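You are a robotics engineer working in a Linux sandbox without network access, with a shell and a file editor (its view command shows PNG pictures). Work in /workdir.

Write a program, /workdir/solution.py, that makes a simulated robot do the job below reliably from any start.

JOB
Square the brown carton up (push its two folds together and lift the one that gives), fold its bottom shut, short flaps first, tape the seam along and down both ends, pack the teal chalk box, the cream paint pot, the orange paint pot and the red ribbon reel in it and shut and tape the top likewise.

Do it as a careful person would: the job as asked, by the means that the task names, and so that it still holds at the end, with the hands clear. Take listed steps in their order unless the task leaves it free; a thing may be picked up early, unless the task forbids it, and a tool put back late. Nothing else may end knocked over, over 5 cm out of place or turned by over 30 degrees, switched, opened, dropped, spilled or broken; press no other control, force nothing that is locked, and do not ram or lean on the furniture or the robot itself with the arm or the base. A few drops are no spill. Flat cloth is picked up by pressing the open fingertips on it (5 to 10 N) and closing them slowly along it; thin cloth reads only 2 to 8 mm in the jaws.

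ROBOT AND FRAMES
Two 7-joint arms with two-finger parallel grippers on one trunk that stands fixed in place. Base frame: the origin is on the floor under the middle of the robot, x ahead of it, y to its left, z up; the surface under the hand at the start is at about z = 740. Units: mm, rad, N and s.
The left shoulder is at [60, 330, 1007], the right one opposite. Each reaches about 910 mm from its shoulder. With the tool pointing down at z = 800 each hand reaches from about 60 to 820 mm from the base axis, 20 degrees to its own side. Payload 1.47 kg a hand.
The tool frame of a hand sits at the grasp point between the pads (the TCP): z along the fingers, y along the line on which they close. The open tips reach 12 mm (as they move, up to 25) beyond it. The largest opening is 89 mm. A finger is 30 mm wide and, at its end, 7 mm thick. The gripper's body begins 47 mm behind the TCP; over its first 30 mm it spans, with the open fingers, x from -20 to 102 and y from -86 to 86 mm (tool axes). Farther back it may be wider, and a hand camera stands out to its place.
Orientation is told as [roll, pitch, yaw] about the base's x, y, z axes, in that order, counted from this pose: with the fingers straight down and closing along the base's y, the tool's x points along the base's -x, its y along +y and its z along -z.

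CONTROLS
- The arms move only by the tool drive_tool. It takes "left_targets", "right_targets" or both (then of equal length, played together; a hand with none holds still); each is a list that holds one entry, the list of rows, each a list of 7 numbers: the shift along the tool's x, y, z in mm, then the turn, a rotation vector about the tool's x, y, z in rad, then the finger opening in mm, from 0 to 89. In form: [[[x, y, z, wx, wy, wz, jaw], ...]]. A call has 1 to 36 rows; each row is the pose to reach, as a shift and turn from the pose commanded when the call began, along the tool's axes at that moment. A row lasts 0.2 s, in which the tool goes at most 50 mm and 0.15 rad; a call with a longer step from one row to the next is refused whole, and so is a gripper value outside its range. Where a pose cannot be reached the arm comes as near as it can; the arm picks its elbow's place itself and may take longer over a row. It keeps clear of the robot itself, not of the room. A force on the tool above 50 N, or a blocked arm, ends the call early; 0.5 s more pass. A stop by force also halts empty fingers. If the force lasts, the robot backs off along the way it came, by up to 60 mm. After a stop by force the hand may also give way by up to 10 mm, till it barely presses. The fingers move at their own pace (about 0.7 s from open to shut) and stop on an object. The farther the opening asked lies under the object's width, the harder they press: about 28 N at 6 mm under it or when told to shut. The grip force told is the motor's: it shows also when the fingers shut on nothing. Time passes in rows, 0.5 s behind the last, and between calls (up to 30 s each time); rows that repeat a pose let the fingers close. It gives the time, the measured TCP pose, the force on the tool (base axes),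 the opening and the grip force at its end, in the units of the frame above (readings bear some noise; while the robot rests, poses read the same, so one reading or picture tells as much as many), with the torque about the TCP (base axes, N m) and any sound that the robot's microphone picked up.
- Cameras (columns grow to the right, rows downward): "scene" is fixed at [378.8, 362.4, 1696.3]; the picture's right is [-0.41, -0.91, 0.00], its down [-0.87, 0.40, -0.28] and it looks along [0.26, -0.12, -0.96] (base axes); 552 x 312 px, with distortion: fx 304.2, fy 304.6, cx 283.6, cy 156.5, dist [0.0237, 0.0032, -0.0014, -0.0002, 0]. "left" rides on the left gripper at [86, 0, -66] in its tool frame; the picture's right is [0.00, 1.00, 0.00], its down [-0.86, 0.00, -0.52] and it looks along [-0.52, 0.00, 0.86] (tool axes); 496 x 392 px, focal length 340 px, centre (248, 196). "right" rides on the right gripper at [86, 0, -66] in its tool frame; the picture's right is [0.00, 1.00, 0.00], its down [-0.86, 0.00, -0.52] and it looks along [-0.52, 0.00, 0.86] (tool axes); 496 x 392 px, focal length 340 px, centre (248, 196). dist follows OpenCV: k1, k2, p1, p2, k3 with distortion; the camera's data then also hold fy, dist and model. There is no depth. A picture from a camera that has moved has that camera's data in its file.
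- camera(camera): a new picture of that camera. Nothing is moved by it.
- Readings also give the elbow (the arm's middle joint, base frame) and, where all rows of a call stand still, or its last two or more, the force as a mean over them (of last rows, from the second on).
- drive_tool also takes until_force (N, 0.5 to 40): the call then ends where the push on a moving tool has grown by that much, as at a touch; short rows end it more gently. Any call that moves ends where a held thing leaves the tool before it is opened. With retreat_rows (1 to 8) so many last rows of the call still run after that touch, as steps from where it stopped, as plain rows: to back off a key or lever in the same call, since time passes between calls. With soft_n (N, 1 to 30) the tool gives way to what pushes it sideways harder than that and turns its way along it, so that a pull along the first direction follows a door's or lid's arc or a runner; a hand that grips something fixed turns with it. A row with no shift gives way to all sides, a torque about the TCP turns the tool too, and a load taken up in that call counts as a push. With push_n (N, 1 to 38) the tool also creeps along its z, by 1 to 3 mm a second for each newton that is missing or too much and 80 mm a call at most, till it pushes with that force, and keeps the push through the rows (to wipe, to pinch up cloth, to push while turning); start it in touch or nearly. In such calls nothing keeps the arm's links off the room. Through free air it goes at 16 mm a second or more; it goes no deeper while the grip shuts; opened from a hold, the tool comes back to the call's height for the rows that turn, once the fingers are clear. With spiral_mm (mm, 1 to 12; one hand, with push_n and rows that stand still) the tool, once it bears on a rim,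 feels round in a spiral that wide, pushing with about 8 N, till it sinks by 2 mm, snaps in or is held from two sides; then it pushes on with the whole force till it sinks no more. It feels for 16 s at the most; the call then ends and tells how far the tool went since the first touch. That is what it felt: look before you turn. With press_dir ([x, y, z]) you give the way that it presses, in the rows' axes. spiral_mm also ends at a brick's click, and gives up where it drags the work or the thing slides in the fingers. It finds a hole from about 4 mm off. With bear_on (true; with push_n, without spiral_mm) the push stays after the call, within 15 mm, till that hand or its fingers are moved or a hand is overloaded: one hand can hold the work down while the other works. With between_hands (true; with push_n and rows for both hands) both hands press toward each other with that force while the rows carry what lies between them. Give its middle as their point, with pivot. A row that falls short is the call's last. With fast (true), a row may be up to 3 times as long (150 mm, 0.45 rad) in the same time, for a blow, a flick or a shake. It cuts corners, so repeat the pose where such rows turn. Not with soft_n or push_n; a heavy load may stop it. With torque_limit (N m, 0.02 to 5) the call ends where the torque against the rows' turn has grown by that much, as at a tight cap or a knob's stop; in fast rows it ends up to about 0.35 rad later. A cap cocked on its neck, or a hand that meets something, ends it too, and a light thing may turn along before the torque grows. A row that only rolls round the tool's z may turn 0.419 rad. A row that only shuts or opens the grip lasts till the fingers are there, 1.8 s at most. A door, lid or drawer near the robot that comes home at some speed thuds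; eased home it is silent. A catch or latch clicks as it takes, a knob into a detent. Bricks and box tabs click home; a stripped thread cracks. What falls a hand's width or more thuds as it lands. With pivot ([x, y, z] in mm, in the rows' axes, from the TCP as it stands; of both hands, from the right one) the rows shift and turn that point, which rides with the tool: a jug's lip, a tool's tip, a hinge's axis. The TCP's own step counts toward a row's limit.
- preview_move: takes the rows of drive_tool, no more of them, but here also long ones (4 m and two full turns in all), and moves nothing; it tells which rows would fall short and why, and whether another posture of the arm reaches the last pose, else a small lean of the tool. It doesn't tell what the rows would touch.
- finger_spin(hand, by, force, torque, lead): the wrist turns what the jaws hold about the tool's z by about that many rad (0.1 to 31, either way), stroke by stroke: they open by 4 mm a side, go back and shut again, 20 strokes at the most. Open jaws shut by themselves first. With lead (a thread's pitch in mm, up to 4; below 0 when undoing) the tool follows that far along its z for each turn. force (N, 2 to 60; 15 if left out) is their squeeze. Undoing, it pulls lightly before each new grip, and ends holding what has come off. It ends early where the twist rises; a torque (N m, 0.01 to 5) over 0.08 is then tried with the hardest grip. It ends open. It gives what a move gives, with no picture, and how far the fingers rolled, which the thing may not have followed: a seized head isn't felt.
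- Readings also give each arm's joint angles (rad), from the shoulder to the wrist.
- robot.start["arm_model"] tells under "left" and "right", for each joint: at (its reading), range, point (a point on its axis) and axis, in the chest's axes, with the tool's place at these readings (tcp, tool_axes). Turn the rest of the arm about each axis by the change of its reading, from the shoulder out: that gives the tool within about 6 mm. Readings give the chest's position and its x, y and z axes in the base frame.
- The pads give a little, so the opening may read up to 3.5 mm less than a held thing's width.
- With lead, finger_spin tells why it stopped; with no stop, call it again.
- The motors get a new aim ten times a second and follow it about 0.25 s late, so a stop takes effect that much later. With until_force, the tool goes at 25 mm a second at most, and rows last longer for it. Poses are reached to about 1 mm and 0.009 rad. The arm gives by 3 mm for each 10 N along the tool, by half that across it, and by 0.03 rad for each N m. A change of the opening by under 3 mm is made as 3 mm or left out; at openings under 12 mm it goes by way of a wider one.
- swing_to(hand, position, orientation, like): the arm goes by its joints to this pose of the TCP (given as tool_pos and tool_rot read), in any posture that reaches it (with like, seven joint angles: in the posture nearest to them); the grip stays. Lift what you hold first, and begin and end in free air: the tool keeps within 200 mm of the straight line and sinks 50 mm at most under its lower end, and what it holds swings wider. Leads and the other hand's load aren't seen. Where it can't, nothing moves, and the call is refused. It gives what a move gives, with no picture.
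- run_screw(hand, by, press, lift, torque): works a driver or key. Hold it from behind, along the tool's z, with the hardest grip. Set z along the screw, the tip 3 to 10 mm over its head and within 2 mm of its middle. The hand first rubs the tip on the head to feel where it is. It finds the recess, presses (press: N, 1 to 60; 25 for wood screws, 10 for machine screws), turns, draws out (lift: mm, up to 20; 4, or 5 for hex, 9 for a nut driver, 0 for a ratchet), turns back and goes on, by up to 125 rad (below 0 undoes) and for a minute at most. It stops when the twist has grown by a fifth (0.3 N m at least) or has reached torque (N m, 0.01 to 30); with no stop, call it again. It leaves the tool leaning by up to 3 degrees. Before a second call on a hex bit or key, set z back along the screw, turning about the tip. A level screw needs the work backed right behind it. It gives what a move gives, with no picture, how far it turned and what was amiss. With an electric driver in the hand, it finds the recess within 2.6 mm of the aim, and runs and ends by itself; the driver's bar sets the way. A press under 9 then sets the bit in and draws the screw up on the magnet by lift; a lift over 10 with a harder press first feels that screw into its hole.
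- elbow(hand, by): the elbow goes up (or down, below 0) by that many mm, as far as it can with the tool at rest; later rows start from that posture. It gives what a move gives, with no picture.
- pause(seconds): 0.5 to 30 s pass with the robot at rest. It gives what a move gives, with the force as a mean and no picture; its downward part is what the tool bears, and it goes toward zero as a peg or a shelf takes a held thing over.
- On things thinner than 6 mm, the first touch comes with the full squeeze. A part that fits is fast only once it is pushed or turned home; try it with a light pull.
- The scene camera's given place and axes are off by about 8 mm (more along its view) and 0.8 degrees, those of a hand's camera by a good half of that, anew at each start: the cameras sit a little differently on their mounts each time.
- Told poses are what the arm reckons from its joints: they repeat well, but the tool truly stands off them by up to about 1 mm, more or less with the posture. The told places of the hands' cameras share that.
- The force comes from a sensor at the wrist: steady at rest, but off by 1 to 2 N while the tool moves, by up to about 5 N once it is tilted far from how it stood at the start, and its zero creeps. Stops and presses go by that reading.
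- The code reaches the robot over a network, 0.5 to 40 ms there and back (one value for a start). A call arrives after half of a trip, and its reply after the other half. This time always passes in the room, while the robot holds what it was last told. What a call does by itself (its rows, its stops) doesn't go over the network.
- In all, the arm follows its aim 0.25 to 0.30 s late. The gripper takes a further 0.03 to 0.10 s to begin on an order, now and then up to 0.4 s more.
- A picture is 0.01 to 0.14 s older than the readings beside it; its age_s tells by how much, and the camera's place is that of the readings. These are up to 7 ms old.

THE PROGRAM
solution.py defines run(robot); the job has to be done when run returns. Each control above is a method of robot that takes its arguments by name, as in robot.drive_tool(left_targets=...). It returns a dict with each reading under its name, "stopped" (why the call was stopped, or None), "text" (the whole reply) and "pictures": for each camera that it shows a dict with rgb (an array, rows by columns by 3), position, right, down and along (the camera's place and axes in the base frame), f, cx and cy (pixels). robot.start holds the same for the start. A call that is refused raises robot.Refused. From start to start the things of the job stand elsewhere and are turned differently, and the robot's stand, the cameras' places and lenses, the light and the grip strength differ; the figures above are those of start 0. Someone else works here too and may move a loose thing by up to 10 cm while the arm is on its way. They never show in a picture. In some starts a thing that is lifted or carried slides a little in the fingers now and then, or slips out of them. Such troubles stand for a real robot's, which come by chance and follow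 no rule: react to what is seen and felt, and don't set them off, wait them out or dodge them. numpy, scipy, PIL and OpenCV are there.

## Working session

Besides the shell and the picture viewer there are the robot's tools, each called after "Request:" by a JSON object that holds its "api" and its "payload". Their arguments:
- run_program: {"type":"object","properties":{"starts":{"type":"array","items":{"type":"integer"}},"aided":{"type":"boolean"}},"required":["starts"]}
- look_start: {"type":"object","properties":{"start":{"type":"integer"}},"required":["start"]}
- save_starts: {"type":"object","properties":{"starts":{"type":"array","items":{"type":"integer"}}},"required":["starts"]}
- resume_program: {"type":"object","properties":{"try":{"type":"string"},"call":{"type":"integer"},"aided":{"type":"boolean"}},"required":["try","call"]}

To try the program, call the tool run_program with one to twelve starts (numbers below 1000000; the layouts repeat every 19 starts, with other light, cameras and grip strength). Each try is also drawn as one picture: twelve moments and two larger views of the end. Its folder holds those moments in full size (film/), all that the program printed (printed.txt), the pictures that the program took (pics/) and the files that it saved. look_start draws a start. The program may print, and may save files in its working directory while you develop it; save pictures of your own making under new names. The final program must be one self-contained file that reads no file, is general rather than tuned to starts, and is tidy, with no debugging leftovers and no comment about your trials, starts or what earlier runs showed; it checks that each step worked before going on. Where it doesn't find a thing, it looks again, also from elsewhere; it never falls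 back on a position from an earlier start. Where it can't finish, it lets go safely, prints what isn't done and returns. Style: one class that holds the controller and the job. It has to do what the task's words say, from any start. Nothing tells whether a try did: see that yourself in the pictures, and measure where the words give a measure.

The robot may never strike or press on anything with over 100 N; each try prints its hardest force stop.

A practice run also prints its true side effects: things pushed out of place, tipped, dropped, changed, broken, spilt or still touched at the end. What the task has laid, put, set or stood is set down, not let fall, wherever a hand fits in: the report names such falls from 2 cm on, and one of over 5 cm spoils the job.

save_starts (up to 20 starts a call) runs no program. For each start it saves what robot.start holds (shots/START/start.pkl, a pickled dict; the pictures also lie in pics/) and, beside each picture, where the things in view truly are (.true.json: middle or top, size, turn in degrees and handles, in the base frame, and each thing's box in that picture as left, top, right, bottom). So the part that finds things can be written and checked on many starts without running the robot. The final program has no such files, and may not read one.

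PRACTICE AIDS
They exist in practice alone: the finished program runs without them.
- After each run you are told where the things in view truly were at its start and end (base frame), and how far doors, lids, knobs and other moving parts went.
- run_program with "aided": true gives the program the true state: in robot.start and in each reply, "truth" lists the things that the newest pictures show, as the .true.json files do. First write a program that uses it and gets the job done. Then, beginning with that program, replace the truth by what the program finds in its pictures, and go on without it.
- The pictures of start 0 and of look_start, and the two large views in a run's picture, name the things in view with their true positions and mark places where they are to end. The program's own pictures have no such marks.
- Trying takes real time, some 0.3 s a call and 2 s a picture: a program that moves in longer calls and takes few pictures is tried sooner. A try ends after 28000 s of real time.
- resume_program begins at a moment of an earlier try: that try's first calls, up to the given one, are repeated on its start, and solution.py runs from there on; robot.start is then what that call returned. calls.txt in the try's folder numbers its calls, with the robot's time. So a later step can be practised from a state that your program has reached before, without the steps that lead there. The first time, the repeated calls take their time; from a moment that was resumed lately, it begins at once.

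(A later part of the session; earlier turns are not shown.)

```bash
cd /workdir && cat src/e_square.py src/h_pack.py
```

```text
    # Squaring the carton up

    @staticmethod
    def fold_ways(values, height=0.0):
        """Both hands just outside the two folds of the lying tube."""
        middle, u, _ = axes(values, height)
        half = u * (LENGTH / 2 + WIDTH / 2 * cos(values[3]) + 5)
        rise = Z * WIDTH * (sin(values[3]) - sin(FLAT))
        return palm(middle - half, -u, 5), palm(middle + half + rise, u, 15, camera=-1)

    @staticmethod
    def side_way(hand, at, half, pitch, tilt=24.0):
        """A hand on its side of something at (x, y, z, yaw), the fingers raised by pitch from straight down."""
        out = along(at[3] + (90 if hand == 'left' else -90))
        return palm(vec(*at[:3]) + out * half, out, tilt, along(at[3]) * sin(pitch) - Z * cos(pitch))

    def place_for_blank(self):
        """The place nearest to the blank where there is room to open it and to stand it up."""
        def option(place):
            middle, u, v = axes(place)
            leaning = [(*(middle + u * (SLIDE - 189 - rise) + v * b + Z * rise), 1)
                       for rise in (20, 55) for b in range(-120, 121, 20)]
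            opened = (*(middle + u * (SLIDE - 75) + Z * 88), place[2] + 90)
            ways = zip(self.fold_ways((*place, FLAT)), (self.side_way(hand, opened, 140, 40, 36) for hand in HANDS))
            away = np.linalg.norm(place - self.carton[:3])
            cost = (away > 0) * 5 + away / 60 + abs(place[2] + 90) / 6 + abs(place[1] - 50) / 60
            return place, cost, [self.rim_balls(place, 372, 248), leaning], dict(zip(HANDS, ways))

        nearest = max(self.front + 118, 420)
        places = [vec(*place) for place in itertools.product(
            np.arange(nearest, max(nearest + 1, 601), 20), range(-40, 161, 15), range(-104, -75, 7))]
        fine = np.array(list(itertools.product(range(-12, 13, 6), range(-8, 9, 4), range(-4, 5, 2))))
        places = list(self.choose(map(option, places), self.obstacles())[0] + fine)
        if abs(self.carton[2] + 90) < 19 and nearest - 15 < self.carton[0] < 615:
            places.append(self.carton[:3])
        return self.choose(map(option, places), self.obstacles())[0]

    def drag_route(self, goal):
        """Places that the blank passes on its way to a goal, turning where there is room."""
        def option(pivot):
            route, length = route_through(self.carton[:3], (*pivot, self.carton[2]), (*pivot, goal[2]), goal)
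            return route, length / 50, [self.rim_balls(place, 372, 248) for place in route[3:]], {}

        pivots = [goal[:2] + (dx, dy) for dx in range(-60, 41, 20) for dy in range(-80, 81, 20)]
        return self.choose([option(pivot) for pivot in pivots if pivot[0] > self.front + 85], self.obstacles())[0]

    def drag_blank(self, goal):
        """Slides the blank towards a place under the fingertips of both hands."""
        swing = np.clip(wrap(goal[2] - self.carton[2]), -90, 90)
        route = self.drag_route(vec(*goal[:2], self.carton[2] + swing))

        def tips(place, heights):
            yaw = place[2] - self.carton[2] - swing / 2
            return tuple((vec(*place[:2], height) + along(yaw + side) * 95, tool(yaw), 0)
                         for side, height in zip((90, -90), heights))

        above = TABLE + tip_reach(0) + 20 + WIDTH * sin(self.carton[3])
        self.approach(1000, **dict(zip(HANDS, tips(self.carton, (above + 130, above + 130)))))
        self.move_both(tips(self.carton, (above + 50, above + 50)), step=20)
        self.feel_down(tips(self.carton, (above, above)))
        zero = {hand: self.force(hand) for hand in HANDS}
        if all(self.touch(hand, -Z * 22, 3) for hand in HANDS):
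            for hand in HANDS:
                self.press(hand, -Z, 6.5, 0.25, zero[hand])
            heights = [self.aim[hand][0][2] for hand in HANDS]
            self.move_both(*(tips(place, heights) for place in route), step=10, spin=0.06)
            self.carton[:3] = route[-1]
        self.rise(40)

    def rise(self, by):
        self.move_both([raised(self.aim[hand], by) for hand in HANDS], step=20)

    def take_folds(self):
        """Sets the fingertips against the two folds; returns the points where they touch, or None."""
        u = along(self.carton[2])
        self.approach(1000, **dict(zip(HANDS, self.fold_ways(self.carton, 130))))
        self.move_both(self.fold_ways(self.carton, 60), step=20)
        self.feel_down(self.fold_ways(self.carton, 12))
        for hand, way, corner, clear in zip(HANDS, self.fold_ways(self.carton), (3.3, 9.8), (0.5, 2.0)):
            if hand == 'left' or self.carton[3] < FLAT + 2:
                if not self.touch(hand, -Z * 19, 3) or self.aim[hand][0][2] > way[0][2] + corner + 4:
                    return None
                self.shift(hand, Z * clear)
            else:
                self.shift(hand, -Z * 2.5)
        self.shift('left', u * 5, step=3)
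        if not self.touch('right', -u * 25, 4 if self.carton[3] < 15 else 1.5):
            return None
        return [self.aim[hand][0] + self.aim[hand][1] @ vec(side * FINGER_EDGE, 0, tip_reach(60))
                for hand, side in zip(HANDS, (-1, 1))]

    def open_tube(self, left, right, slide):
        """Pushes the folds together and lifts the right one until the walls stand upright."""
        u, start = along(self.carton[2]), max(FLAT, self.carton[3])
        hinge = right - (u * cos(start) + Z * sin(start)) * WIDTH

        def squeezing(angle, preload, tilt, slid):
            lift = 30 * (sin(tilt) - sin(5))
            angle -= math.degrees(math.asin(lift / LENGTH))
            low = left + u * slid * slide + Z * lift
            high = hinge + u * slid * slide + (u * cos(angle) + Z * sin(angle)) * WIDTH - Z * min(2, angle / 20)
            inward = unit(high - low) * preload
            return palm(low + inward * (1, 1, 0), -u, tilt), palm(high - inward, u, 15, camera=-1)

        stages = [(6, 13, 5, 0), (10, 11, 5, 0), (15, 8, 5, 0), (20, 6, 5, 0), (30, 4, 5, 0),
                  (45, 2, 5, 0.18), (60, 1, 5, 0.45), (75, 1, 9, 0.82), (88, 1, 15, 1)]
        stages = [stage for stage in stages if stage[0] > start]
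        stages = [(start, stages[0][1], 5, 0)] * 3 + stages
        if not self.move_both(*(squeezing(*stage) for stage in stages), step=5, spin=0.04):
            return False
        return self.move('right', palm(hinge + u * (slide + 7) + Z * 144.5, u, 15, camera=-1), step=3)

    def bend_past_square(self, corner):
        """The left hand takes over on the upper wall and leans the tube over, so that it springs back to square."""
        u = along(self.carton[2])
        landing = (vec(*corner[:2], TABLE + WIDTH + 2 * CARD + tip_reach(0)) + u * 38, tool(self.carton[2] + 180), 0)
        start = self.aim['left'][0]
        self.move('left', (start - u * 12 - Z * 3, None, 64), (start - u * 28 + Z * 60,), (start - u * 28 + Z * 185,),
                  raised(landing, 20), step=20, rest=4)
        zero = self.force('left')
        self.move('left', raised(landing, -2), step=5, rest=3)
        if not self.press('left', -Z, 11, 0.3, zero, 1.5):
            return
        start = self.aim['right'][0]
        self.move('right', (start + u * 20 + Z * 5, None, 66), (start + u * 40 + Z * 60,), step=10)

        def arc(first, angles):
            return [(self.aim['left'][0] + (u * (cos(a) - cos(first)) + Z * (sin(a) - sin(first))) * WIDTH,)
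                    for a in angles]

        self.move('left', *arc(87, range(89, 138, 2)), step=6, rest=4, push_n=11)
        self.sync()
        self.shift('left', Z * 2)
        self.move('left', *arc(135, range(132, 94, -3)), step=8)
        self.shift('left', Z * 25, step=5)

    def square_up(self):
        for _ in range(10):
            if 74 < self.carton[3] < 108:
                return
            flat = self.carton[3] < 12
            goal = self.place_for_blank() if flat else self.carton[:3]
            guesses = [self.carton]
            if not np.array_equal(goal, self.carton[:3]):
                self.drag_blank(goal)
            else:
                slide = SLIDE if flat else 0.0
                folds = self.take_folds()
                if folds and self.open_tube(*folds, slide):
                    u = along(self.carton[2])
                    self.bend_past_square(folds[0] + u * slide)
                    guesses = [(*(folds[0] + u * (slide + 105 + 75 * cos(corner)))[:2], self.carton[2], corner)
                               for corner, in FORMS[lying_tube]]
                self.rise(50)
            self.find_carton(lying_tube, *guesses, spread=(20, 20, 8, 10 if len(guesses) > 1 or not flat else 0.5))
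        raise Unfinished("the carton didn't open")

    # Turning the carton

    def place_for_carton(self):
        """The place with room for folding, taping, turning over and packing."""
        def option(place):
            floor, u, v = axes(place)
            ring = [(*(floor + along(a) * 138 + Z * 10), 2) for a in range(0, 360, 10)]
            roll = [(*(floor + u * (198 + 45 * cos(a)) + v * b + Z * (147 + 45 * sin(a))), 9)
                    for a in (-90, -60, -30, 0, 30) for b in (-16, 16)]
            ways = {hand: [self.side_way(hand, (*(floor + Z * rise), yaw), half, -45) for rise, yaw, half in (
                (124, 0, 135), (113, place[2], 100), (51, place[2], 100))] for hand in HANDS}
            ways['left'] += [self.packing_way(name, slot, place) for name, (_, _, slot) in GOODS.items()]
            ways['right'] += [gun_pose(GUN_SEAT, floor + u * s + Z * (level + h), u, slope) for level in (103, 175)
                              for s, h, slope in ((125, 15, 88), (140, -49, 88), (-134, -12, 34), (-120, -42, 34))]
            cost = np.abs(place - (510, 45, -14)) @ (0.04, 0.04, 0.5) + abs(floor @ v - 175) / 20
            return place, cost, [ring, roll], ways

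        nearest = max(self.front + 110, 440)
        places = itertools.product(np.arange(nearest, max(nearest + 1, 571), 15), range(0, 121, 15), (-10, -14, -18))
        # The taping arm clears the robot's body only where the seam's line passes it on the left.
        places = [vec(*place) for place in places if 140 < vec(*place[:2], 0) @ along(place[2] + 90) < 210]
        return self.choose(map(option, places), self.obstacles())[0]

    def rows_through(self, ways):
        return [row for a, b in zip(ways, ways[1:]) for row in self.between(a, b, self.rows_for(a, b, 25, 0.1))]

    def carrying_style(self, hand, stages, half, angle):
        """The hand's easiest way points through stages (place, part done, gap), as a function of the squeeze."""
        def style(pitch, first, last):
            def way(at, part, gap):
                raising = pitch + angle * (0.5 - part) / (2 if gap > 30 else 1)
                return self.side_way(hand, at, half + gap, raising, first + (last - first) * min(1, part * 1.2))
            return lambda squeeze=0.0: [way(at, part, gap or -squeeze) for at, part, gap in stages]

        def merit(ways):
            first, rows = ways()[0], self.rows_through(ways())
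            q = self.inverse(hand, *first[:2])
            if q is None:
                return -2000
            ease, _, course = self.best_posture(hand, first, q, rows)
            balls = [self.hand_balls(*row) for row in rows] + [self.arm_balls(hand, q) for q in course[::3]]
            return ease + 2 * min(15, self.gap(np.vstack(balls), self.obstacles()))

        best = (-np.inf, None)
        for values in itertools.product((0, -10, -20, 10) if angle else (0, 15, -15, 30, -30), (24, 36, 48), (24, 36)):
            if best[0] < 28:
                best = max(best, (merit(style(*values)), style(*values)), key=lambda pair: pair[0])
        return best[1]

    def carry(self, start, end, half, height, angle=0, clear=22.0):
        """Takes the carton between both hands from start to end (x, y, z, yaw) and tips its far side down by angle."""
        up, side = vec(0, 0, 1, 0), along(start[3] + 90)
        high = [vec(*at[:2], height, at[3]) for at in (start, end)]
        stages = [(start + up * 150, 0, 35), (start + up * 50, 0, clear), (start, 0, clear), (start, 0, 0)]
        stages += [(high[0] + (high[1] - high[0]) * k / 12, k / 12, 0) for k in range(13)]
        stages += [(end + up * 5, 1, 0), (end, 1, 0), (end, 1, 3), (end, 1, 22), (end + up * 130, 1, 35)]
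        styles = [self.carrying_style(hand, stages, half, angle) for hand in HANDS]

        def pairs(first, last, squeeze=0.0):
            return list(zip(*(ways(squeeze) for ways in styles)))[first:last]

        def distance(pair):
            return sum(self.rows_for(self.aim[hand], way, 1, 0.01) for hand, way in zip(HANDS, pair))

        self.ensure(self.fly(1050, **dict(zip(HANDS, pairs(0, 1)[0]))), "the carton can't be reached")
        for hand, ways in zip(HANDS, styles):
            self.set_elbow(hand, self.rows_through(ways()))
        self.check_carton(*HANDS)
        squeeze, force = -1.0, 0.0
        try:
            self.feel_down(*pairs(1, 3))
            self.move_both(*pairs(2, 3), rest=3)
            zero = self.force('left') - self.force('right')
            self.move_both(*pairs(3, 4, -2), step=6)
            while force < 7.5 and squeeze < 11:
                squeeze += np.clip((9 - force) * 0.5, 1, 3)
                self.move_both(*pairs(3, 4, squeeze), step=2, rest=3)
                force = (self.force('left') - self.force('right') - zero) @ side / 2
            self.ensure(force > 5, "the hands didn't get hold of the carton")
            self.ensure(self.move_both(*pairs(4, -4, squeeze), step=12, spin=0.07), "the carton couldn't be carried")
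        except Unfinished:
            passed = pairs(0, -4, squeeze)
            self.move_both(*passed[np.argmin([distance(pair) for pair in passed])::-1], step=10, spin=0.07)
            raise
        self.move_both(*pairs(-4, -2, squeeze), step=2)
        self.move_both(*pairs(-2, None), step=15)

    def find_carried(self, shape, values):
        self.earlier = (self.shape, self.carton)
        self.shape, self.carton = shape, vec(*values)
        self.find_carton(shape, values)
        self.earlier = None

    def stand_up(self):
        """Stands the tube on its top flaps, bottom up."""
        if self.shape is lying_tube:
            self.square_up()
            self.station = self.place_for_carton()
            x, y, yaw, corner = self.carton
            self.carry(vec(x, y, TABLE + CARD + sin(corner) * WIDTH / 2, yaw + 90),
                       vec(*self.station[:2], TABLE + WAIST[standing_tube], 0), 113.5, TABLE + 155, 90,
                       18 + WIDTH / 2 * abs(cos(corner)))
            self.find_carried(standing_tube, (*self.station[:2], -90, *OPEN))

    def bring_to_station(self):
        """Sets the carton on its place; from far round it is first held by its ends and turned halfway."""
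        level = TABLE + WAIST[self.shape] + 10
        halfway = sum(heading(self.station - self.chain[hand]['point'][0]) for hand in HANDS) / 2 - 45
        for _ in range(4):
            place = self.carton[:3]
            if np.linalg.norm(place[:2] - self.station[:2]) < 14 and abs(place[2] - self.station[2]) < 3:
                return
            across, half, goal = (90, 113.5, halfway) if place[2] < halfway - 5 else (0, 78.5, self.station[2])
            self.carry(vec(*place[:2], level, place[2] + across), vec(*self.station[:2], level, goal + across),
                       half, level + 12)
            self.find_carried(self.shape, (*self.station[:2], goal, *self.carton[3:]))
        raise Unfinished("the carton couldn't be brought to its place")

    def turn_over(self):
        """Tips the carton onto its far end and from there onto its taped bottom."""
        for before, after, form in ((standing_tube, carton_on_end, (90,)), (carton_on_end, upright_carton, OPEN)):
            if self.shape is before:
                self.carry(vec(*self.carton[:2], TABLE + WAIST[before], self.carton[2]),
                           vec(*self.station[:2], TABLE + WAIST[after], self.station[2]), 78.5, TABLE + 178, 90)
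                self.find_carried(after, (*self.station, *form))

    # Packing

    def grip_height(self, name):
        length, width, height = self.sizes[name]
        return np.clip(height - 6, 30, 38 if length > width else 48)

    def packing_way(self, name, slot, place, floor=FLOOR):
        """The hand where it lets go of one of the goods in a carton at this place."""
        length, width, _ = self.sizes[name]
        point, u, _ = axes(place, floor + self.grip_height(name))
        lean, yaw = STANCES[slot]
        return point + u * slot * (LENGTH - length - 15) / 2, tool(place[2] + yaw, lean), width + (4 if slot else 6)

    def grasps(self, name, slot, place, step):
        """Options for gripping one of the goods at a place as it is held in the carton."""
        length, width, _ = self.sizes[name]
        for yaw in (place[2], place[2] + 180) if length > width else range(0, 360, step):
            way = (axes(place, self.grip_height(name))[0], tool(yaw, STANCES[slot][0]), width + 18)
            yield way, abs(wrap(yaw)) / 45, [], {'left': [way, raised(way, 110)]}

    def draw_in(self, name, slot):
        """Slides one of the goods to where the hand can take it."""
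        length, width, height = self.sizes[name]
        place, options = self.places[name], []
        for bearing, distance in itertools.product(range(0, 360, 24), (45, 70, 100, 130)):
            by = along(bearing) * distance
            swept = [self.rim_balls(place + by * part, length, width) * (1, 1, 1, -8) for part in (0.4, 0.7, 1)]
            options += [(by, cost + distance / 20, swept, ways) for _, cost, _, ways in
                        self.grasps(name, slot, place + by, 45) if place[0] + by[0] > self.front + 45]
        self.slide('left', name, axes(place, height)[0], self.choose(options, self.around(name), 24)[0])

    def pick(self, name, slot):
        for _ in range(8):
            way, room = self.choose(self.grasps(name, slot, self.places[name], 10), self.around(name))
            if room < 7:
                self.find(name)
                if self.choose(self.grasps(name, slot, self.places[name], 10), self.around(name))[1] < 7:
                    self.draw_in(name, slot)
                continue
            size = tuple(self.sizes[name])
            place = self.spot(name, self.look(1000, left=raised(way, 110)))
            if place is None or np.linalg.norm((place - self.places[name])[:2]) > 12 or size != tuple(self.sizes[name]):
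                self.find(name)
                continue
            self.places[name] = place
            way, _ = self.choose(self.grasps(name, slot, place, 10), self.around(name))
            self.fly(left=raised(way, 50))
            if self.move('left', way, step=5, until_force=5):
                self.grip('left', 0)
                if abs(self.width('left') - size[1]) < 6:
                    self.held['left'], self.taken = (name, self.width('left')), way
                    self.shift('left', Z * 30, step=6, rest=2)
                    return
                self.grip('left', way[2])
            self.shift('left', Z * 80, step=15)
            self.find(name)
        raise Unfinished(f"the {name} couldn't be picked up")

    def set_down(self, way, higher=0.0):
        """Lowers what the left hand holds, which may have slid or may land higher, until it stands, and lets go."""
        self.ensure(self.move('left', (way[0] + Z * (higher + 28),), step=10, until_force=5), "something is in the way")
        self.touch('left', -Z * (higher + 36), 2.5)
        self.release(way[2])

    def release(self, opening):
        del self.held['left']
        self.grip('left', opening)
        self.move('left', (vec(*self.aim['left'][0][:2], 1000),), step=15)

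    def contents(self):
        """Looks into the carton; for each of the goods in it, the points (along, across) of the floor that it hides."""
        middle, u, v = axes(self.carton, 30)
        grid = np.mgrid[-104:105:4, -68:69:4].reshape(2, -1).T
        view, = self.overhead('left', *self.carton[:2], 400)
        pixels = self.project(view, middle + grid @ np.array([u, v]))
        hidden = {name: grid[self.sample(self.patches(view, colour), pixels, 0) > 0]
                  for name, (colour, _, _) in GOODS.items()}
        return {name: points for name, points in hidden.items() if len(points) > 45}

    def put_in(self, name, contents):
        """Sets one of the goods on its place in the carton or, if something has fallen there, on the lowest one."""
        length, _, _ = self.sizes[name]

        def filling(slot):
            middle = (slot * (LENGTH - length - 15) / 2, 0)
            return max([0] + [self.sizes[other][2] for other, points in contents.items()
                              if (np.linalg.norm(points - middle, axis=1) < length / 2).sum() > 8])

        slot = min(STANCES, key=lambda slot: filling(slot) + 10 * (slot != GOODS[name][2]))
        self.pick(name, slot)
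        way = self.packing_way(name, slot, self.carton)
        over = (vec(*way[0][:2], 1000), way[1], 0)
        self.ensure(self.fly(1000, 0.8, left=over), f"the {name} can't be brought over the carton")
        self.check_carton('right')
        self.set_down(way, filling(slot))

    def pack(self):
        self.bring_to_station()
        self.fly(1080, right=viewpoint(axes(self.carton, 80)[0], -85, 42, 450))
        contents = self.contents()
        for name in GOODS:
            if name not in contents and name in self.places:
                self.put_in(name, contents)
                contents = self.contents()
                self.ensure(name in contents, f"the {name} isn't in the carton")
            self.places.pop(name, None)
        self.find_carton(self.shape, self.carton)

    # The whole job

    def let_go(self):
        """Puts back what the hands hold and takes them clear."""
        self.sync()
        if 'left' in self.held:
            self.fly(1000, 0.8, left=(*raised(self.taken, 100)[:2], 0))
            self.move('left', (self.taken[0] - Z * 5,), step=3, until_force=3)
            self.release(self.taken[2])
        if self.aim['left'][0][2] < 1000:
            self.shift('left', Z * 60, step=15)
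        if 'right' in self.held:
            self.put_gun_back()

    def attempt(self, step):
        """Does a step; after trouble it lets go, looks for the carton afresh and tries again."""
        for left in range(7, -1, -1):
            try:
                if left < 7 and self.shape:
                    self.let_go()
                    self.find_carton_afresh()
                return step()
            except self.troubles:
                if not left:
                    raise

    def work(self):
        steps = [('finding the things', self.survey), ('squaring the carton up', self.square_up),
                 ('standing it up', self.stand_up),
                 ('shutting the bottom', self.shut), ('taping the bottom', self.tape),
                 ('turning it over', self.turn_over), ('packing', self.pack),
                 ('shutting the top', self.shut), ('taping the top', self.tape)]
        for index, (_, step) in enumerate(steps):
            try:
                self.attempt(step)
            except self.troubles as trouble:
                print(f'Stopped: {trouble}. Not done: ' + ', '.join(name for name, _ in steps[index:]) + '.')
                break
        with contextlib.suppress(*self.troubles):
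            self.let_go()
            self.park(*HANDS)


def run(robot):
    CartonJob(robot).work()
```

```bash
cd /workdir && cmp solution.py keep/solution_v092.py; cat src/c_eyes.py src/c_room.py; cat runs/092_start102/calls.txt | awk '{printf "%s:%s:%s ", $1,$2,substr($4,1,2)} END{print ""}'
```

```text
    # Seeing

    def view(self, hand):
        """A new picture of a hand's camera, as warmth, greenness and lightness against the table's grey."""
        picture = self.robot.camera(camera=hand)['pictures'][hand]
        return self.develop(hand, picture)

    def develop(self, hand, picture):
        smooth = cv2.GaussianBlur(picture['rgb'].astype(np.float32), (0, 0), 0.8)
        red, green, blue = np.log(smooth + 6).transpose(2, 0, 1)
        tint = np.dstack([red - blue, green - (red + blue) / 2, (red + green + blue) / 3])
        if hand not in self.grey:
            plain = (np.abs(tint[..., 0]) < 0.22) & (np.abs(tint[..., 1]) < 0.1)
            plain &= tint[..., 2] > np.percentile(tint[..., 2], 60) - 0.4
            self.grey[hand] = np.median(tint[plain], axis=0)
        tint -= self.grey[hand]
        bare = ((np.abs(tint[..., :2]) < (0.1, 0.06)).all(axis=2) & (tint[..., 2] > -0.6)).astype(np.float32)
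        for channel in (0, 1):
            tint[..., channel] -= cv2.blur(tint[..., channel] * bare, (121, 121)) / (cv2.blur(bare, (121, 121)) + 0.1)
        rows, columns = np.indices(tint.shape[:2])
        fingers = (tint[..., 2] < -0.45) & (np.abs(tint[..., :2]).max(axis=2) < 0.25) & (rows > picture['cy'] + 35)
        if self.width(hand) > 80:
            fingers &= np.abs(columns - picture['cx']) > 90
        tint[cv2.dilate(fingers.astype(np.uint8), np.ones((7, 7))) > 0] = np.nan
        basis = np.column_stack([picture[name] for name in ('right', 'down', 'along')])
        return dict(hand=hand, tint=tint, position=vec(*picture['position']), basis=basis,
                    darkest=-1.0, f=picture['f'], centre=vec(picture['cx'], picture['cy']) - 0.5)

    def project(self, view, points):
        """Pixels (column, row) of points, with the camera's mount as it has been measured."""
        mount = self.mount[view['hand']]
        local = (points - view['position']) @ view['basis'] - mount[:3]
        local = local + np.cross(local, np.radians(mount[3:]))
        return local[..., :2] / np.maximum(local[..., 2:], 5) * view['f'] + view['centre']

    @staticmethod
    def likeness(view, colour):
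        """How much each pixel has of a colour, from 0 to 1."""
        if colour not in view:
            hue = vec(*COLOURS[colour])
            strength = np.linalg.norm(hue)
            share = view['tint'][..., :2] @ hue / strength ** 2
            astray = np.abs(view['tint'][..., :2] @ vec(-hue[1], hue[0])) / strength
            like = np.minimum(share, 2.2 - astray / (0.03 + 0.1 * strength * np.maximum(share, 1)))
            if colour in ('card', 'cream'):
                like = np.minimum(like, (1.9 - share) * 3 if colour == 'card' else 3 - share)
            lit = view['tint'][..., 2] > -1.7
            view[colour] = np.nan_to_num(np.clip(like * lit, 0, 1), nan=0.5).astype(np.float32)
        return view[colour]

    @staticmethod
    def sample(image, pixels, outside=np.nan):
        flat = np.clip(pixels, -9, 9999).reshape(-1, 2).astype(np.float32)
        flat = np.resize(flat, (len(flat) // 1000 + 1, 1000, 2))
        values = cv2.remap(image, flat, None, cv2.INTER_LINEAR, borderValue=float(outside))
        return values.ravel()[:pixels.size // 2].reshape(pixels.shape[:-1])

    def covered(self, view, colour, points):
        """The share of the points at which a picture has a colour."""
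        return np.mean(self.sample(self.likeness(view, colour), self.project(view, np.array(points)), 0) > 0.6)

    def outline(self, view, bodies):
        """Points on a shape's outline in a picture: (two corners, the part between them, the normal, colour)."""
        marks, first = [], 0
        cover = {colour: np.zeros(view['tint'].shape[:2], np.float32) for _, colour in bodies if colour}
        for points, colour in bodies:
            pixels = np.clip(self.project(view, points), -3000, 3000)
            hull = cv2.convexHull(pixels.astype(np.float32), returnPoints=False)[:, 0]
            for mask in [cover[colour]] if colour else cover.values():
                cv2.fillConvexPoly(mask, np.round(pixels[hull] * 16).astype(np.int32), 1 if colour else 0.5, shift=4)
            for a, b in zip(hull, np.roll(hull, -1)) if colour else ():
                side = pixels[b] - pixels[a]
                count = round(np.linalg.norm(side) / 5)
                normal = vec(side[1], -side[0]) / (np.linalg.norm(side) + 1e-9)
                for part in (np.arange(count) + 0.5) / max(count, 1):
                    marks.append((first + a, first + b, part, *normal, *(pixels[a] + side * part),
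                                  list(cover).index(colour)))
            first += len(points)
        marks = np.array(marks).reshape(-1, 8)
        for index, colour in enumerate(cover):
            mine = marks[marks[:, 7] == index]
            inner, outer, beyond = (self.sample(cover[colour], mine[:, 5:7] + mine[:, 3:5] * out) for out in (-3, 2, 5))
            yield colour, mine[(inner > 0.9) & (outer < 0.1) & (beyond < 0.1)]

    def edges(self, view, bodies, reach):
        """Where the picture has each colour's edge near the outline, and how many points could be tried."""
        steps = np.arange(-reach - 3, reach + 3.1, 0.5)
        found, tried = [], 0
        for colour, marks in self.outline(view, bodies):
            pixels = marks[:, None, 5:7] + marks[:, None, 3:5] * steps[:, None]
            like = np.nan_to_num(self.sample(self.likeness(view, colour), pixels), nan=0.5)
            total = np.cumsum(like, axis=1) - like / 2
            drop = (2 * total[:, 6:-6] - total[:, :-12] - total[:, 12:]) / 6
            best = np.argmax(drop - 0.15 * np.abs(steps[6:-6]) / reach, axis=1)
            rows = np.arange(len(marks))
            inner, outer = like[rows, best], like[rows, best + 12]
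            middle = ((total[rows, best + 12] - total[rows, best]) / 12 - outer) / np.maximum(inner - outer, 0.1)
            offset = steps[best] + 6 * np.clip(middle, 0.2, 0.8)
            light = self.sample(view['tint'][..., 2].copy(), marks[:, 5:7] + marks[:, 3:5] * (offset[:, None] + 4))
            clear = light > view['darkest']
            marks[:, 5:7] += marks[:, 3:5] * offset[:, None]
            found.append(marks[clear & (drop[rows, best] > 0.4)])
            tried += clear.sum()
        return np.vstack(found), tried

    def fit(self, shape, guess, spread, views, reaches=(12, 6, 3, 3), calibrate=False):
        """The shape's values that lay its outline on the pictures' edges, and the share of it that matches."""
        count = len(guess)
        guess, spread = vec(*guess), vec(*spread)
        if calibrate:
            guess, spread = np.r_[guess, np.zeros(12)], np.r_[spread, np.tile([5, 5, 5, 0.4, 0.4, 0.4], 2)]

        def misfit(values):
            if calibrate:
                self.mount = dict(zip(HANDS, values[count:].reshape(2, 6)))
            corners = np.vstack([points for points, _ in shape(values[:count])])
            errors = []
            for view, (marks, _) in zip(views, seen):
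                a, b = corners[marks[:, 0].astype(int)], corners[marks[:, 1].astype(int)]
                pixels = self.project(view, a + (b - a) * marks[:, 2:3])
                errors.append(((pixels - marks[:, 5:7]) * marks[:, 3:5]).sum(axis=1))
            return np.concatenate(errors)

        def robust(values):
            errors = misfit(values) / (reach / 4)
            return np.r_[errors / (1 + errors ** 2) ** 0.4, (values - guess) / spread]

        values = np.r_[guess[:count], *self.mount.values()][:len(guess)]
        for reach in reaches:
            seen = [self.edges(view, shape(values[:count]), reach) for view in views]
            values = least_squares(robust, values, x_scale=spread, max_nfev=12, ftol=1e-4).x
        matching = (np.abs(misfit(values)) < 1.5).sum()
        return values[:count], matching / max(20, sum(tried for _, tried in seen))

    def belied(self, bodies, views):
        """The share of the carton's outline with card just outside it or with none just inside."""
        middle, wrong = np.vstack([points for points, _ in bodies]).mean(axis=0), []
        for view in views:
            card = self.likeness(view, 'card')
            steps = np.arange(6, 13, 1.5)[:, None] * view['f'] / np.linalg.norm(middle - view['position'])
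            for _, marks in self.outline(view, bodies):
                outer, inner = (marks[:, None, 5:7] + marks[:, None, 3:5] * steps * side for side in (1, -1))
                beyond, light = self.sample(card, outer), self.sample(view['tint'][..., 2].copy(), inner)
                within = self.sample(np.maximum(card, self.likeness(view, 'orange')), inner)
                bad = (beyond > 0.7).all(axis=1) | ((within < 0.35) & (light > -1)).all(axis=1)
                wrong += bad[~np.isnan(beyond + light).any(axis=1)].tolist()
        return sum(wrong) / (len(wrong) + 20)

    def search(self, shape, guess, views, span, turns, step=10):
        """The place within a span and these turns where the shape best covers its colours."""
        origin = vec(guess[0], guess[1], 0)
        grid = np.arange(-span, span + 1, step)
        shifts = np.array([(x, y, 0) for x in grid for y in grid])
        best = (-1, None)
        for angle in turns:
            scores, bodies = [], shape((*guess[:2], guess[2] + angle, *guess[3:]))
            for colour in {colour for _, colour in bodies}:
                points = np.vstack([(body + (body.mean(axis=0) - body) * 0.12)[::max(1, len(body) // 16 * 2 - 1)]
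                                    for body, own in bodies if own == colour])
                for view in views:
                    if 'soft ' + colour not in view:
                        like = np.where(view['tint'][..., 2] < -1.0, np.maximum(0.5, self.likeness(view, colour)),
                                        self.likeness(view, colour))
                        view['soft ' + colour] = cv2.GaussianBlur(like, (0, 0), 2.5)
                    pixels = self.project(view, shifts[:, None] + points)
                    scores.append(self.sample(view['soft ' + colour], pixels, 0.5).mean(axis=1))
            score = np.mean(scores, axis=0)
            if score.max() > best[0]:
                best = (score.max(), (*(origin + shifts[score.argmax()])[:2], guess[2] + angle, *guess[3:]))
        return vec(*best[1])


    def steps_across(self, views, middles, runs, normal):
        """Steps in lightness across lines on the table, and where they lead from bare table to something grey."""
        points = middles[:, None] + runs
        sides = [np.concatenate([np.dstack([
            self.sample(view['tint'][..., i].copy(), self.project(view, points + normal * side)) for i in range(3)])
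            for view in views], axis=1) for side in (-18, -5, 5, 18)]
        usable = np.all([np.abs(side[..., 0]) < 0.15 for side in sides], axis=0)
        usable &= (sides[1][..., 2] > -0.8) & (np.abs(sides[0][..., 2] - sides[1][..., 2]) < 0.1)
        return np.nan_to_num(sides[2][..., 2] - sides[1][..., 2]), usable

    def table_front(self, views, inside):
        """The x of the table's front edge, looked for from a point on the table."""
        xs = np.arange(inside, 100, -2)
        step, usable = self.steps_across(views, np.outer(xs, X) + Z * TABLE, np.outer(range(-300, 420, 8), Y), -X)
        scores = (usable & (np.abs(step) > 0.08)).sum(axis=1) / (usable.sum(axis=1) + 40)
        first = np.argmax(scores > 0.6 * scores.max())
        return float(xs[first + 2]) if scores.max() > 0.25 and first < len(xs) - 2 else None

    def table_side(self, views, front):
        """The y of the dark gap between the table and the wall."""
        ys = np.arange(340, 760, 2)
        step, usable = self.steps_across(views, np.outer(ys, Y) + Z * TABLE,
                                         np.outer(front + np.arange(20, 480, 5), X), Y)
        scores = (np.clip(-step, -0.15, 0.15) * usable).sum(axis=1) / (usable.sum(axis=1) + 20)
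        return float(ys[scores.argmax()]) if scores.max() > 0.02 else None

    def leaflet_foot(self, views, front, y):
        """The middle and the yaw of the leaflet's lower edge, looked for about this y."""
        xs, best = front + np.arange(330, 600, 3), (0.2, None)
        for yaw, aside in itertools.product(range(-18, 19, 2), range(-90, 91, 30)):
            step, usable = self.steps_across(views, np.outer(xs, X) + vec(0, y + aside, TABLE),
                                             np.outer(range(-204, 205, 12), along(yaw + 90)), along(yaw))
            marked = usable & (step > 0.15)
            scores = (marked.sum(axis=1) - (usable & ~marked).sum(axis=1) / 2) / 50
            if scores.max() > best[0]:
                best = (scores.max(), (float(xs[scores.argmax()]), y + aside, yaw))
        return best[1]

1:7.8:dr 2:10.0:dr 3:10.0:ca 4:14.3:dr 5:15.5:sw 6:16.6:sw 7:17.7:sw 8:17.7:ca 9:22.9:dr 10:24.0:sw 11:30.6:dr 12:30.6:ca 13:34.7:dr 14:34.7:ca 15:38.1:dr 16:38.1:ca 17:41.0:dr 18:41.0:ca 19:45.0:dr 20:45.1:ca 21:49.1:dr 22:49.1:ca 23:52.3:dr 24:52.3:ca 25:53.6:sw 26:56.5:dr 27:56.6:ca 28:66.8:dr 29:66.8:ca 30:66.9:ca 31:68.3:dr 32:70.9:dr 33:73.3:dr 34:75.5:dr 35:76.9:dr 36:78.2:dr 37:79.6:dr 38:81.0:dr 39:82.4:dr 40:83.8:dr 41:85.2:dr 42:90.5:dr 43:91.5:dr 44:97.8:dr 45:97.8:ca 46:97.8:ca 47:103.6:dr 48:103.6:ca 49:103.7:ca 50:105.1:dr 51:107.7:dr 52:110.1:dr 53:112.4:dr 54:113.8:dr 55:115.1:dr 56:116.5:dr 57:117.9:dr 58:119.3:dr 59:120.6:dr 60:122.0:dr 61:127.4:dr 62:128.4:dr 63:134.2:dr 64:134.3:ca 65:134.3:ca 66:141.8:dr 67:141.8:ca 68:141.8:ca 69:143.3:dr 70:145.9:dr 71:148.0:dr 72:148.7:dr 73:150.2:dr 74:151.0:dr 75:152.0:dr 76:153.6:dr 77:161.4:dr 78:163.4:dr 79:164.2:dr 80:168.9:dr 81:171.1:dr 82:172.5:dr 83:173.9:dr 84:175.3:dr 85:176.7:dr 86:178.0:dr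 87:180.4:dr 88:186.8:dr 89:187.6:dr 90:190.8:dr 91:192.3:dr 92:193.5:dr 93:200.2:dr 94:200.2:ca 95:200.3:ca 96:205.8:dr 97:205.9:ca 98:205.9:ca 99:212.8:dr 100:214.2:dr 101:215.7:dr 102:217.3:dr 103:218.7:dr 104:220.1:dr 105:227.5:dr 106:229.5:dr 107:232.4:dr 108:235.2:dr 109:235.2:ca 110:235.3:ca 111:240.7:dr 112:240.8:ca 113:240.8:ca 114:247.7:dr 115:249.0:dr 116:250.4:dr 117:252.0:dr 118:253.6:dr 119:259.4:dr 120:261.4:dr 121:264.1:dr 122:265.3:sw 123:268.7:dr 124:268.8:ca 125:268.8:ca 126:273.7:dr 127:273.8:ca 128:273.8:ca 129:280.7:dr 130:282.1:dr 131:283.4:dr 132:285.2:dr 133:286.6:dr 134:290.0:dr 135:292.0:dr 136:294.8:dr 137:297.6:dr 138:297.6:ca 139:297.7:ca 140:305.7:dr 141:307.1:dr 142:307.1:ca 143:307.2:ca 144:311.6:dr 145:318.6:dr 146:320.2:dr 147:328.0:dr 148:330.0:dr 149:332.4:dr 150:333.3:dr 151:334.7:dr 152:336.1:dr 153:341.5:dr 154:343.3:dr 155:346.1:dr 156:350.6:dr 157:356.4:dr 158:360.2:dr 159:365.2:dr 160:365.3:ca 161:365.3:ca 162:370.3:dr 163:375.3:dr 164:375.3:ca 165:377.0:dr 166:380.2:dr 167:381.6:dr 168:385.1:dr 169:386.3:dr 170:389.9:dr 171:392.1:dr 172:394.7:dr 173:394.7:ca 174:399.0:dr 175:402.6:dr 176:404.1:dr 177:405.7:dr 178:407.3:dr 179:408.7:dr 180:415.5:dr 181:415.5:ca 182:422.0:dr 183:424.4:dr 184:425.8:dr 185:428.1:dr 186:431.1:dr 187:432.5:dr 188:433.9:dr 189:435.9:dr 190:438.0:dr 191:440.6:dr 192:443.9:dr 193:447.3:dr 194:450.1:dr 195:452.7:dr 196:456.3:dr 197:457.8:dr 198:459.4:dr 199:461.0:dr 200:462.4:dr 201:463.8:dr 202:465.1:dr 203:470.9:dr 204:472.9:dr 205:474.5:dr 206:475.9:dr 207:477.4:dr 208:479.2:dr 209:480.8:dr 210:482.4:dr 211:484.0:dr 212:485.6:dr 213:487.9:dr 214:489.1:dr 215:492.3:dr 216:496.3:dr 217:496.3:ca 218:503.2:dr 219:508.2:dr 220:509.1:dr 221:512.5:dr 222:513.7:dr 223:515.3:dr 224:518.3:dr 225:518.3:ca 226:520.9:dr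 227:521.0:ca 228:525.8:dr 229:525.8:ca 230:525.9:ca 231:530.6:dr 232:530.6:ca 233:530.7:ca 234:538.3:dr 235:538.4:ca 236:538.5:ca 237:545.3:dr 238:546.7:dr 239:548.2:dr 240:550.0:dr 241:551.6:dr 242:553.0:dr 243:560.4:dr 244:562.5:dr 245:565.5:dr 246:568.9:dr 247:568.9:ca 248:569.0:ca 249:576.6:dr 250:576.7:ca 251:576.7:ca 252:583.6:dr 253:585.0:dr 254:586.4:dr 255:587.9:dr 256:589.5:dr 257:590.9:dr 258:598.7:dr 259:600.3:dr 260:602.5:dr 261:605.2:dr 262:609.1:dr 263:609.1:ca 264:609.2:ca 265:611.3:dr 266:616.3:dr 267:616.3:ca 268:620.1:dr 269:620.2:ca 270:622.3:dr 271:624.7:dr 272:626.5:dr 273:629.9:dr 274:629.9:ca 275:633.0:dr 276:633.0:ca 277:635.1:dr 278:637.7:dr 279:639.1:dr 280:641.1:dr 281:646.5:dr 282:646.5:ca 283:654.9:dr 284:658.8:dr 285:660.0:dr 286:663.5:dr 287:667.1:dr 288:667.2:ca 289:670.8:dr 290:670.9:ca 291:673.0:dr 292:675.6:dr 293:677.3:dr 294:679.3:dr 295:682.1:dr 296:683.4:dr 297:687.9:dr 298:687.9:ca 299:688.0:ca 300:690.5:dr 301:695.3:dr 302:695.4:ca 303:696.7:sw 304:700.0:dr 305:700.1:ca 306:704.0:dr 307:704.0:ca 308:707.5:dr 309:707.5:ca 310:709.7:dr 311:712.2:dr 312:714.0:dr 313:716.0:dr 314:719.8:dr 315:719.8:ca 316:727.5:dr 317:731.1:dr 318:732.3:dr 319:735.7:dr 320:739.1:dr 321:739.1:ca 322:743.2:dr 323:743.2:ca 324:745.4:dr 325:747.9:dr 326:749.3:dr 327:751.3:dr 328:759.1:dr 329:760.1:dr 330:760.1:ca 331:767.8:dr 332:771.6:dr 333:772.8:dr 334:776.2:dr 335:783.6:dr 336:783.6:ca 337:787.4:dr 338:787.4:ca 339:793.4:dr 340:795.9:dr 341:798.0:dr 342:799.4:dr 343:800.8:dr 344:802.2:dr 345:803.5:dr 346:805.3:dr 347:806.8:dr 348:813.4:dr 349:813.4:ca 350:815.5:dr 351:816.6:sw 352:819.2:dr 353:820.9:dr 354:822.9:dr 355:827.0:dr 356:828.4:dr 357:833.4:dr 358:833.5:ca 359:833.5:ca 360:836.0:dr 361:840.8:dr 362:840.9:ca 363:843.7:dr 364:843.7:ca 365:846.6:dr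 366:846.6:ca 367:848.7:dr 368:851.3:dr 369:852.7:dr 370:854.7:dr 371:859.1:dr 372:859.1:ca 373:866.6:dr 374:870.5:dr 375:871.6:dr 376:875.0:dr 377:878.6:dr 378:878.6:ca 379:883.5:dr 380:883.5:ca 381:883.6:ca 382:891.6:dr 383:893.1:dr 384:893.2:ca 385:893.2:ca 386:897.6:dr 387:904.6:dr 388:906.2:dr 389:914.0:dr 390:916.1:dr 391:918.5:dr 392:919.5:dr 393:920.8:dr 394:922.2:dr 395:923.6:dr 396:929.0:dr 397:930.8:dr 398:933.5:dr 399:938.1:dr 400:943.9:dr 401:947.7:dr 402:952.9:dr 403:952.9:ca 404:953.0:ca 405:957.4:dr 406:962.4:dr 407:962.4:ca 408:964.1:dr 409:967.3:dr 410:968.7:dr 411:972.2:dr 412:973.4:dr 413:976.9:dr 414:979.1:dr 415:982.1:dr 416:982.1:ca 417:986.3:dr 418:990.4:dr 419:992.0:dr 420:993.5:dr 421:995.1:dr 422:996.5:dr 423:1003.3:dr 424:1003.3:ca 425:1009.8:dr 426:1012.2:dr 427:1013.8:dr 428:1015.2:dr 429:1017.5:dr 430:1020.5:dr 431:1021.9:dr 432:1023.3:dr 433:1025.3:dr 434:1027.2:dr 435:1029.6:dr 436:1033.0:dr 437:1036.4:dr 438:1039.2:dr 439:1041.7:dr 440:1045.3:dr 441:1046.9:dr 442:1048.5:dr 443:1050.0:dr 444:1051.4:dr 445:1052.8:dr 446:1058.6:dr 447:1060.6:dr 448:1062.1:dr 449:1063.5:dr 450:1064.9:dr 451:1066.3:dr 452:1067.9:dr 453:1069.6:dr 454:1071.2:dr 455:1072.8:dr 456:1074.4:dr 457:1076.0:dr 458:1078.3:dr 459:1079.5:dr 460:1083.1:dr 461:1087.0:dr 462:1087.1:ca 463:1090.4:dr 464:1091.4:dr 465:1092.6:dr 466:1094.7:dr 467:1102.6:dr 468:1104.9:dr 469:1107.3:dr 470:1113.0:sw 471:1117.2:dr 472:1117.3:ca 473:1117.3:ca 474:1123.5:dr 475:1127.7:dr 476:1127.7:ca 477:1130.8:dr 478:1130.8:ca 479:1134.9:dr 480:1138.5:dr 481:1139.8:dr 482:1147.2:dr 483:1148.5:dr 484:1150.9:dr 485:1154.5:dr 486:1154.5:ca 487:1157.1:dr 488:1157.2:ca 489:1162.0:dr 490:1162.0:ca 491:1162.1:ca 492:1165.6:dr 493:1165.6:ca 494:1165.7:ca 495:1171.2:dr 496:1171.3:ca 497:1171.3:ca 498:1176.8:dr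 499:1180.8:dr 
```

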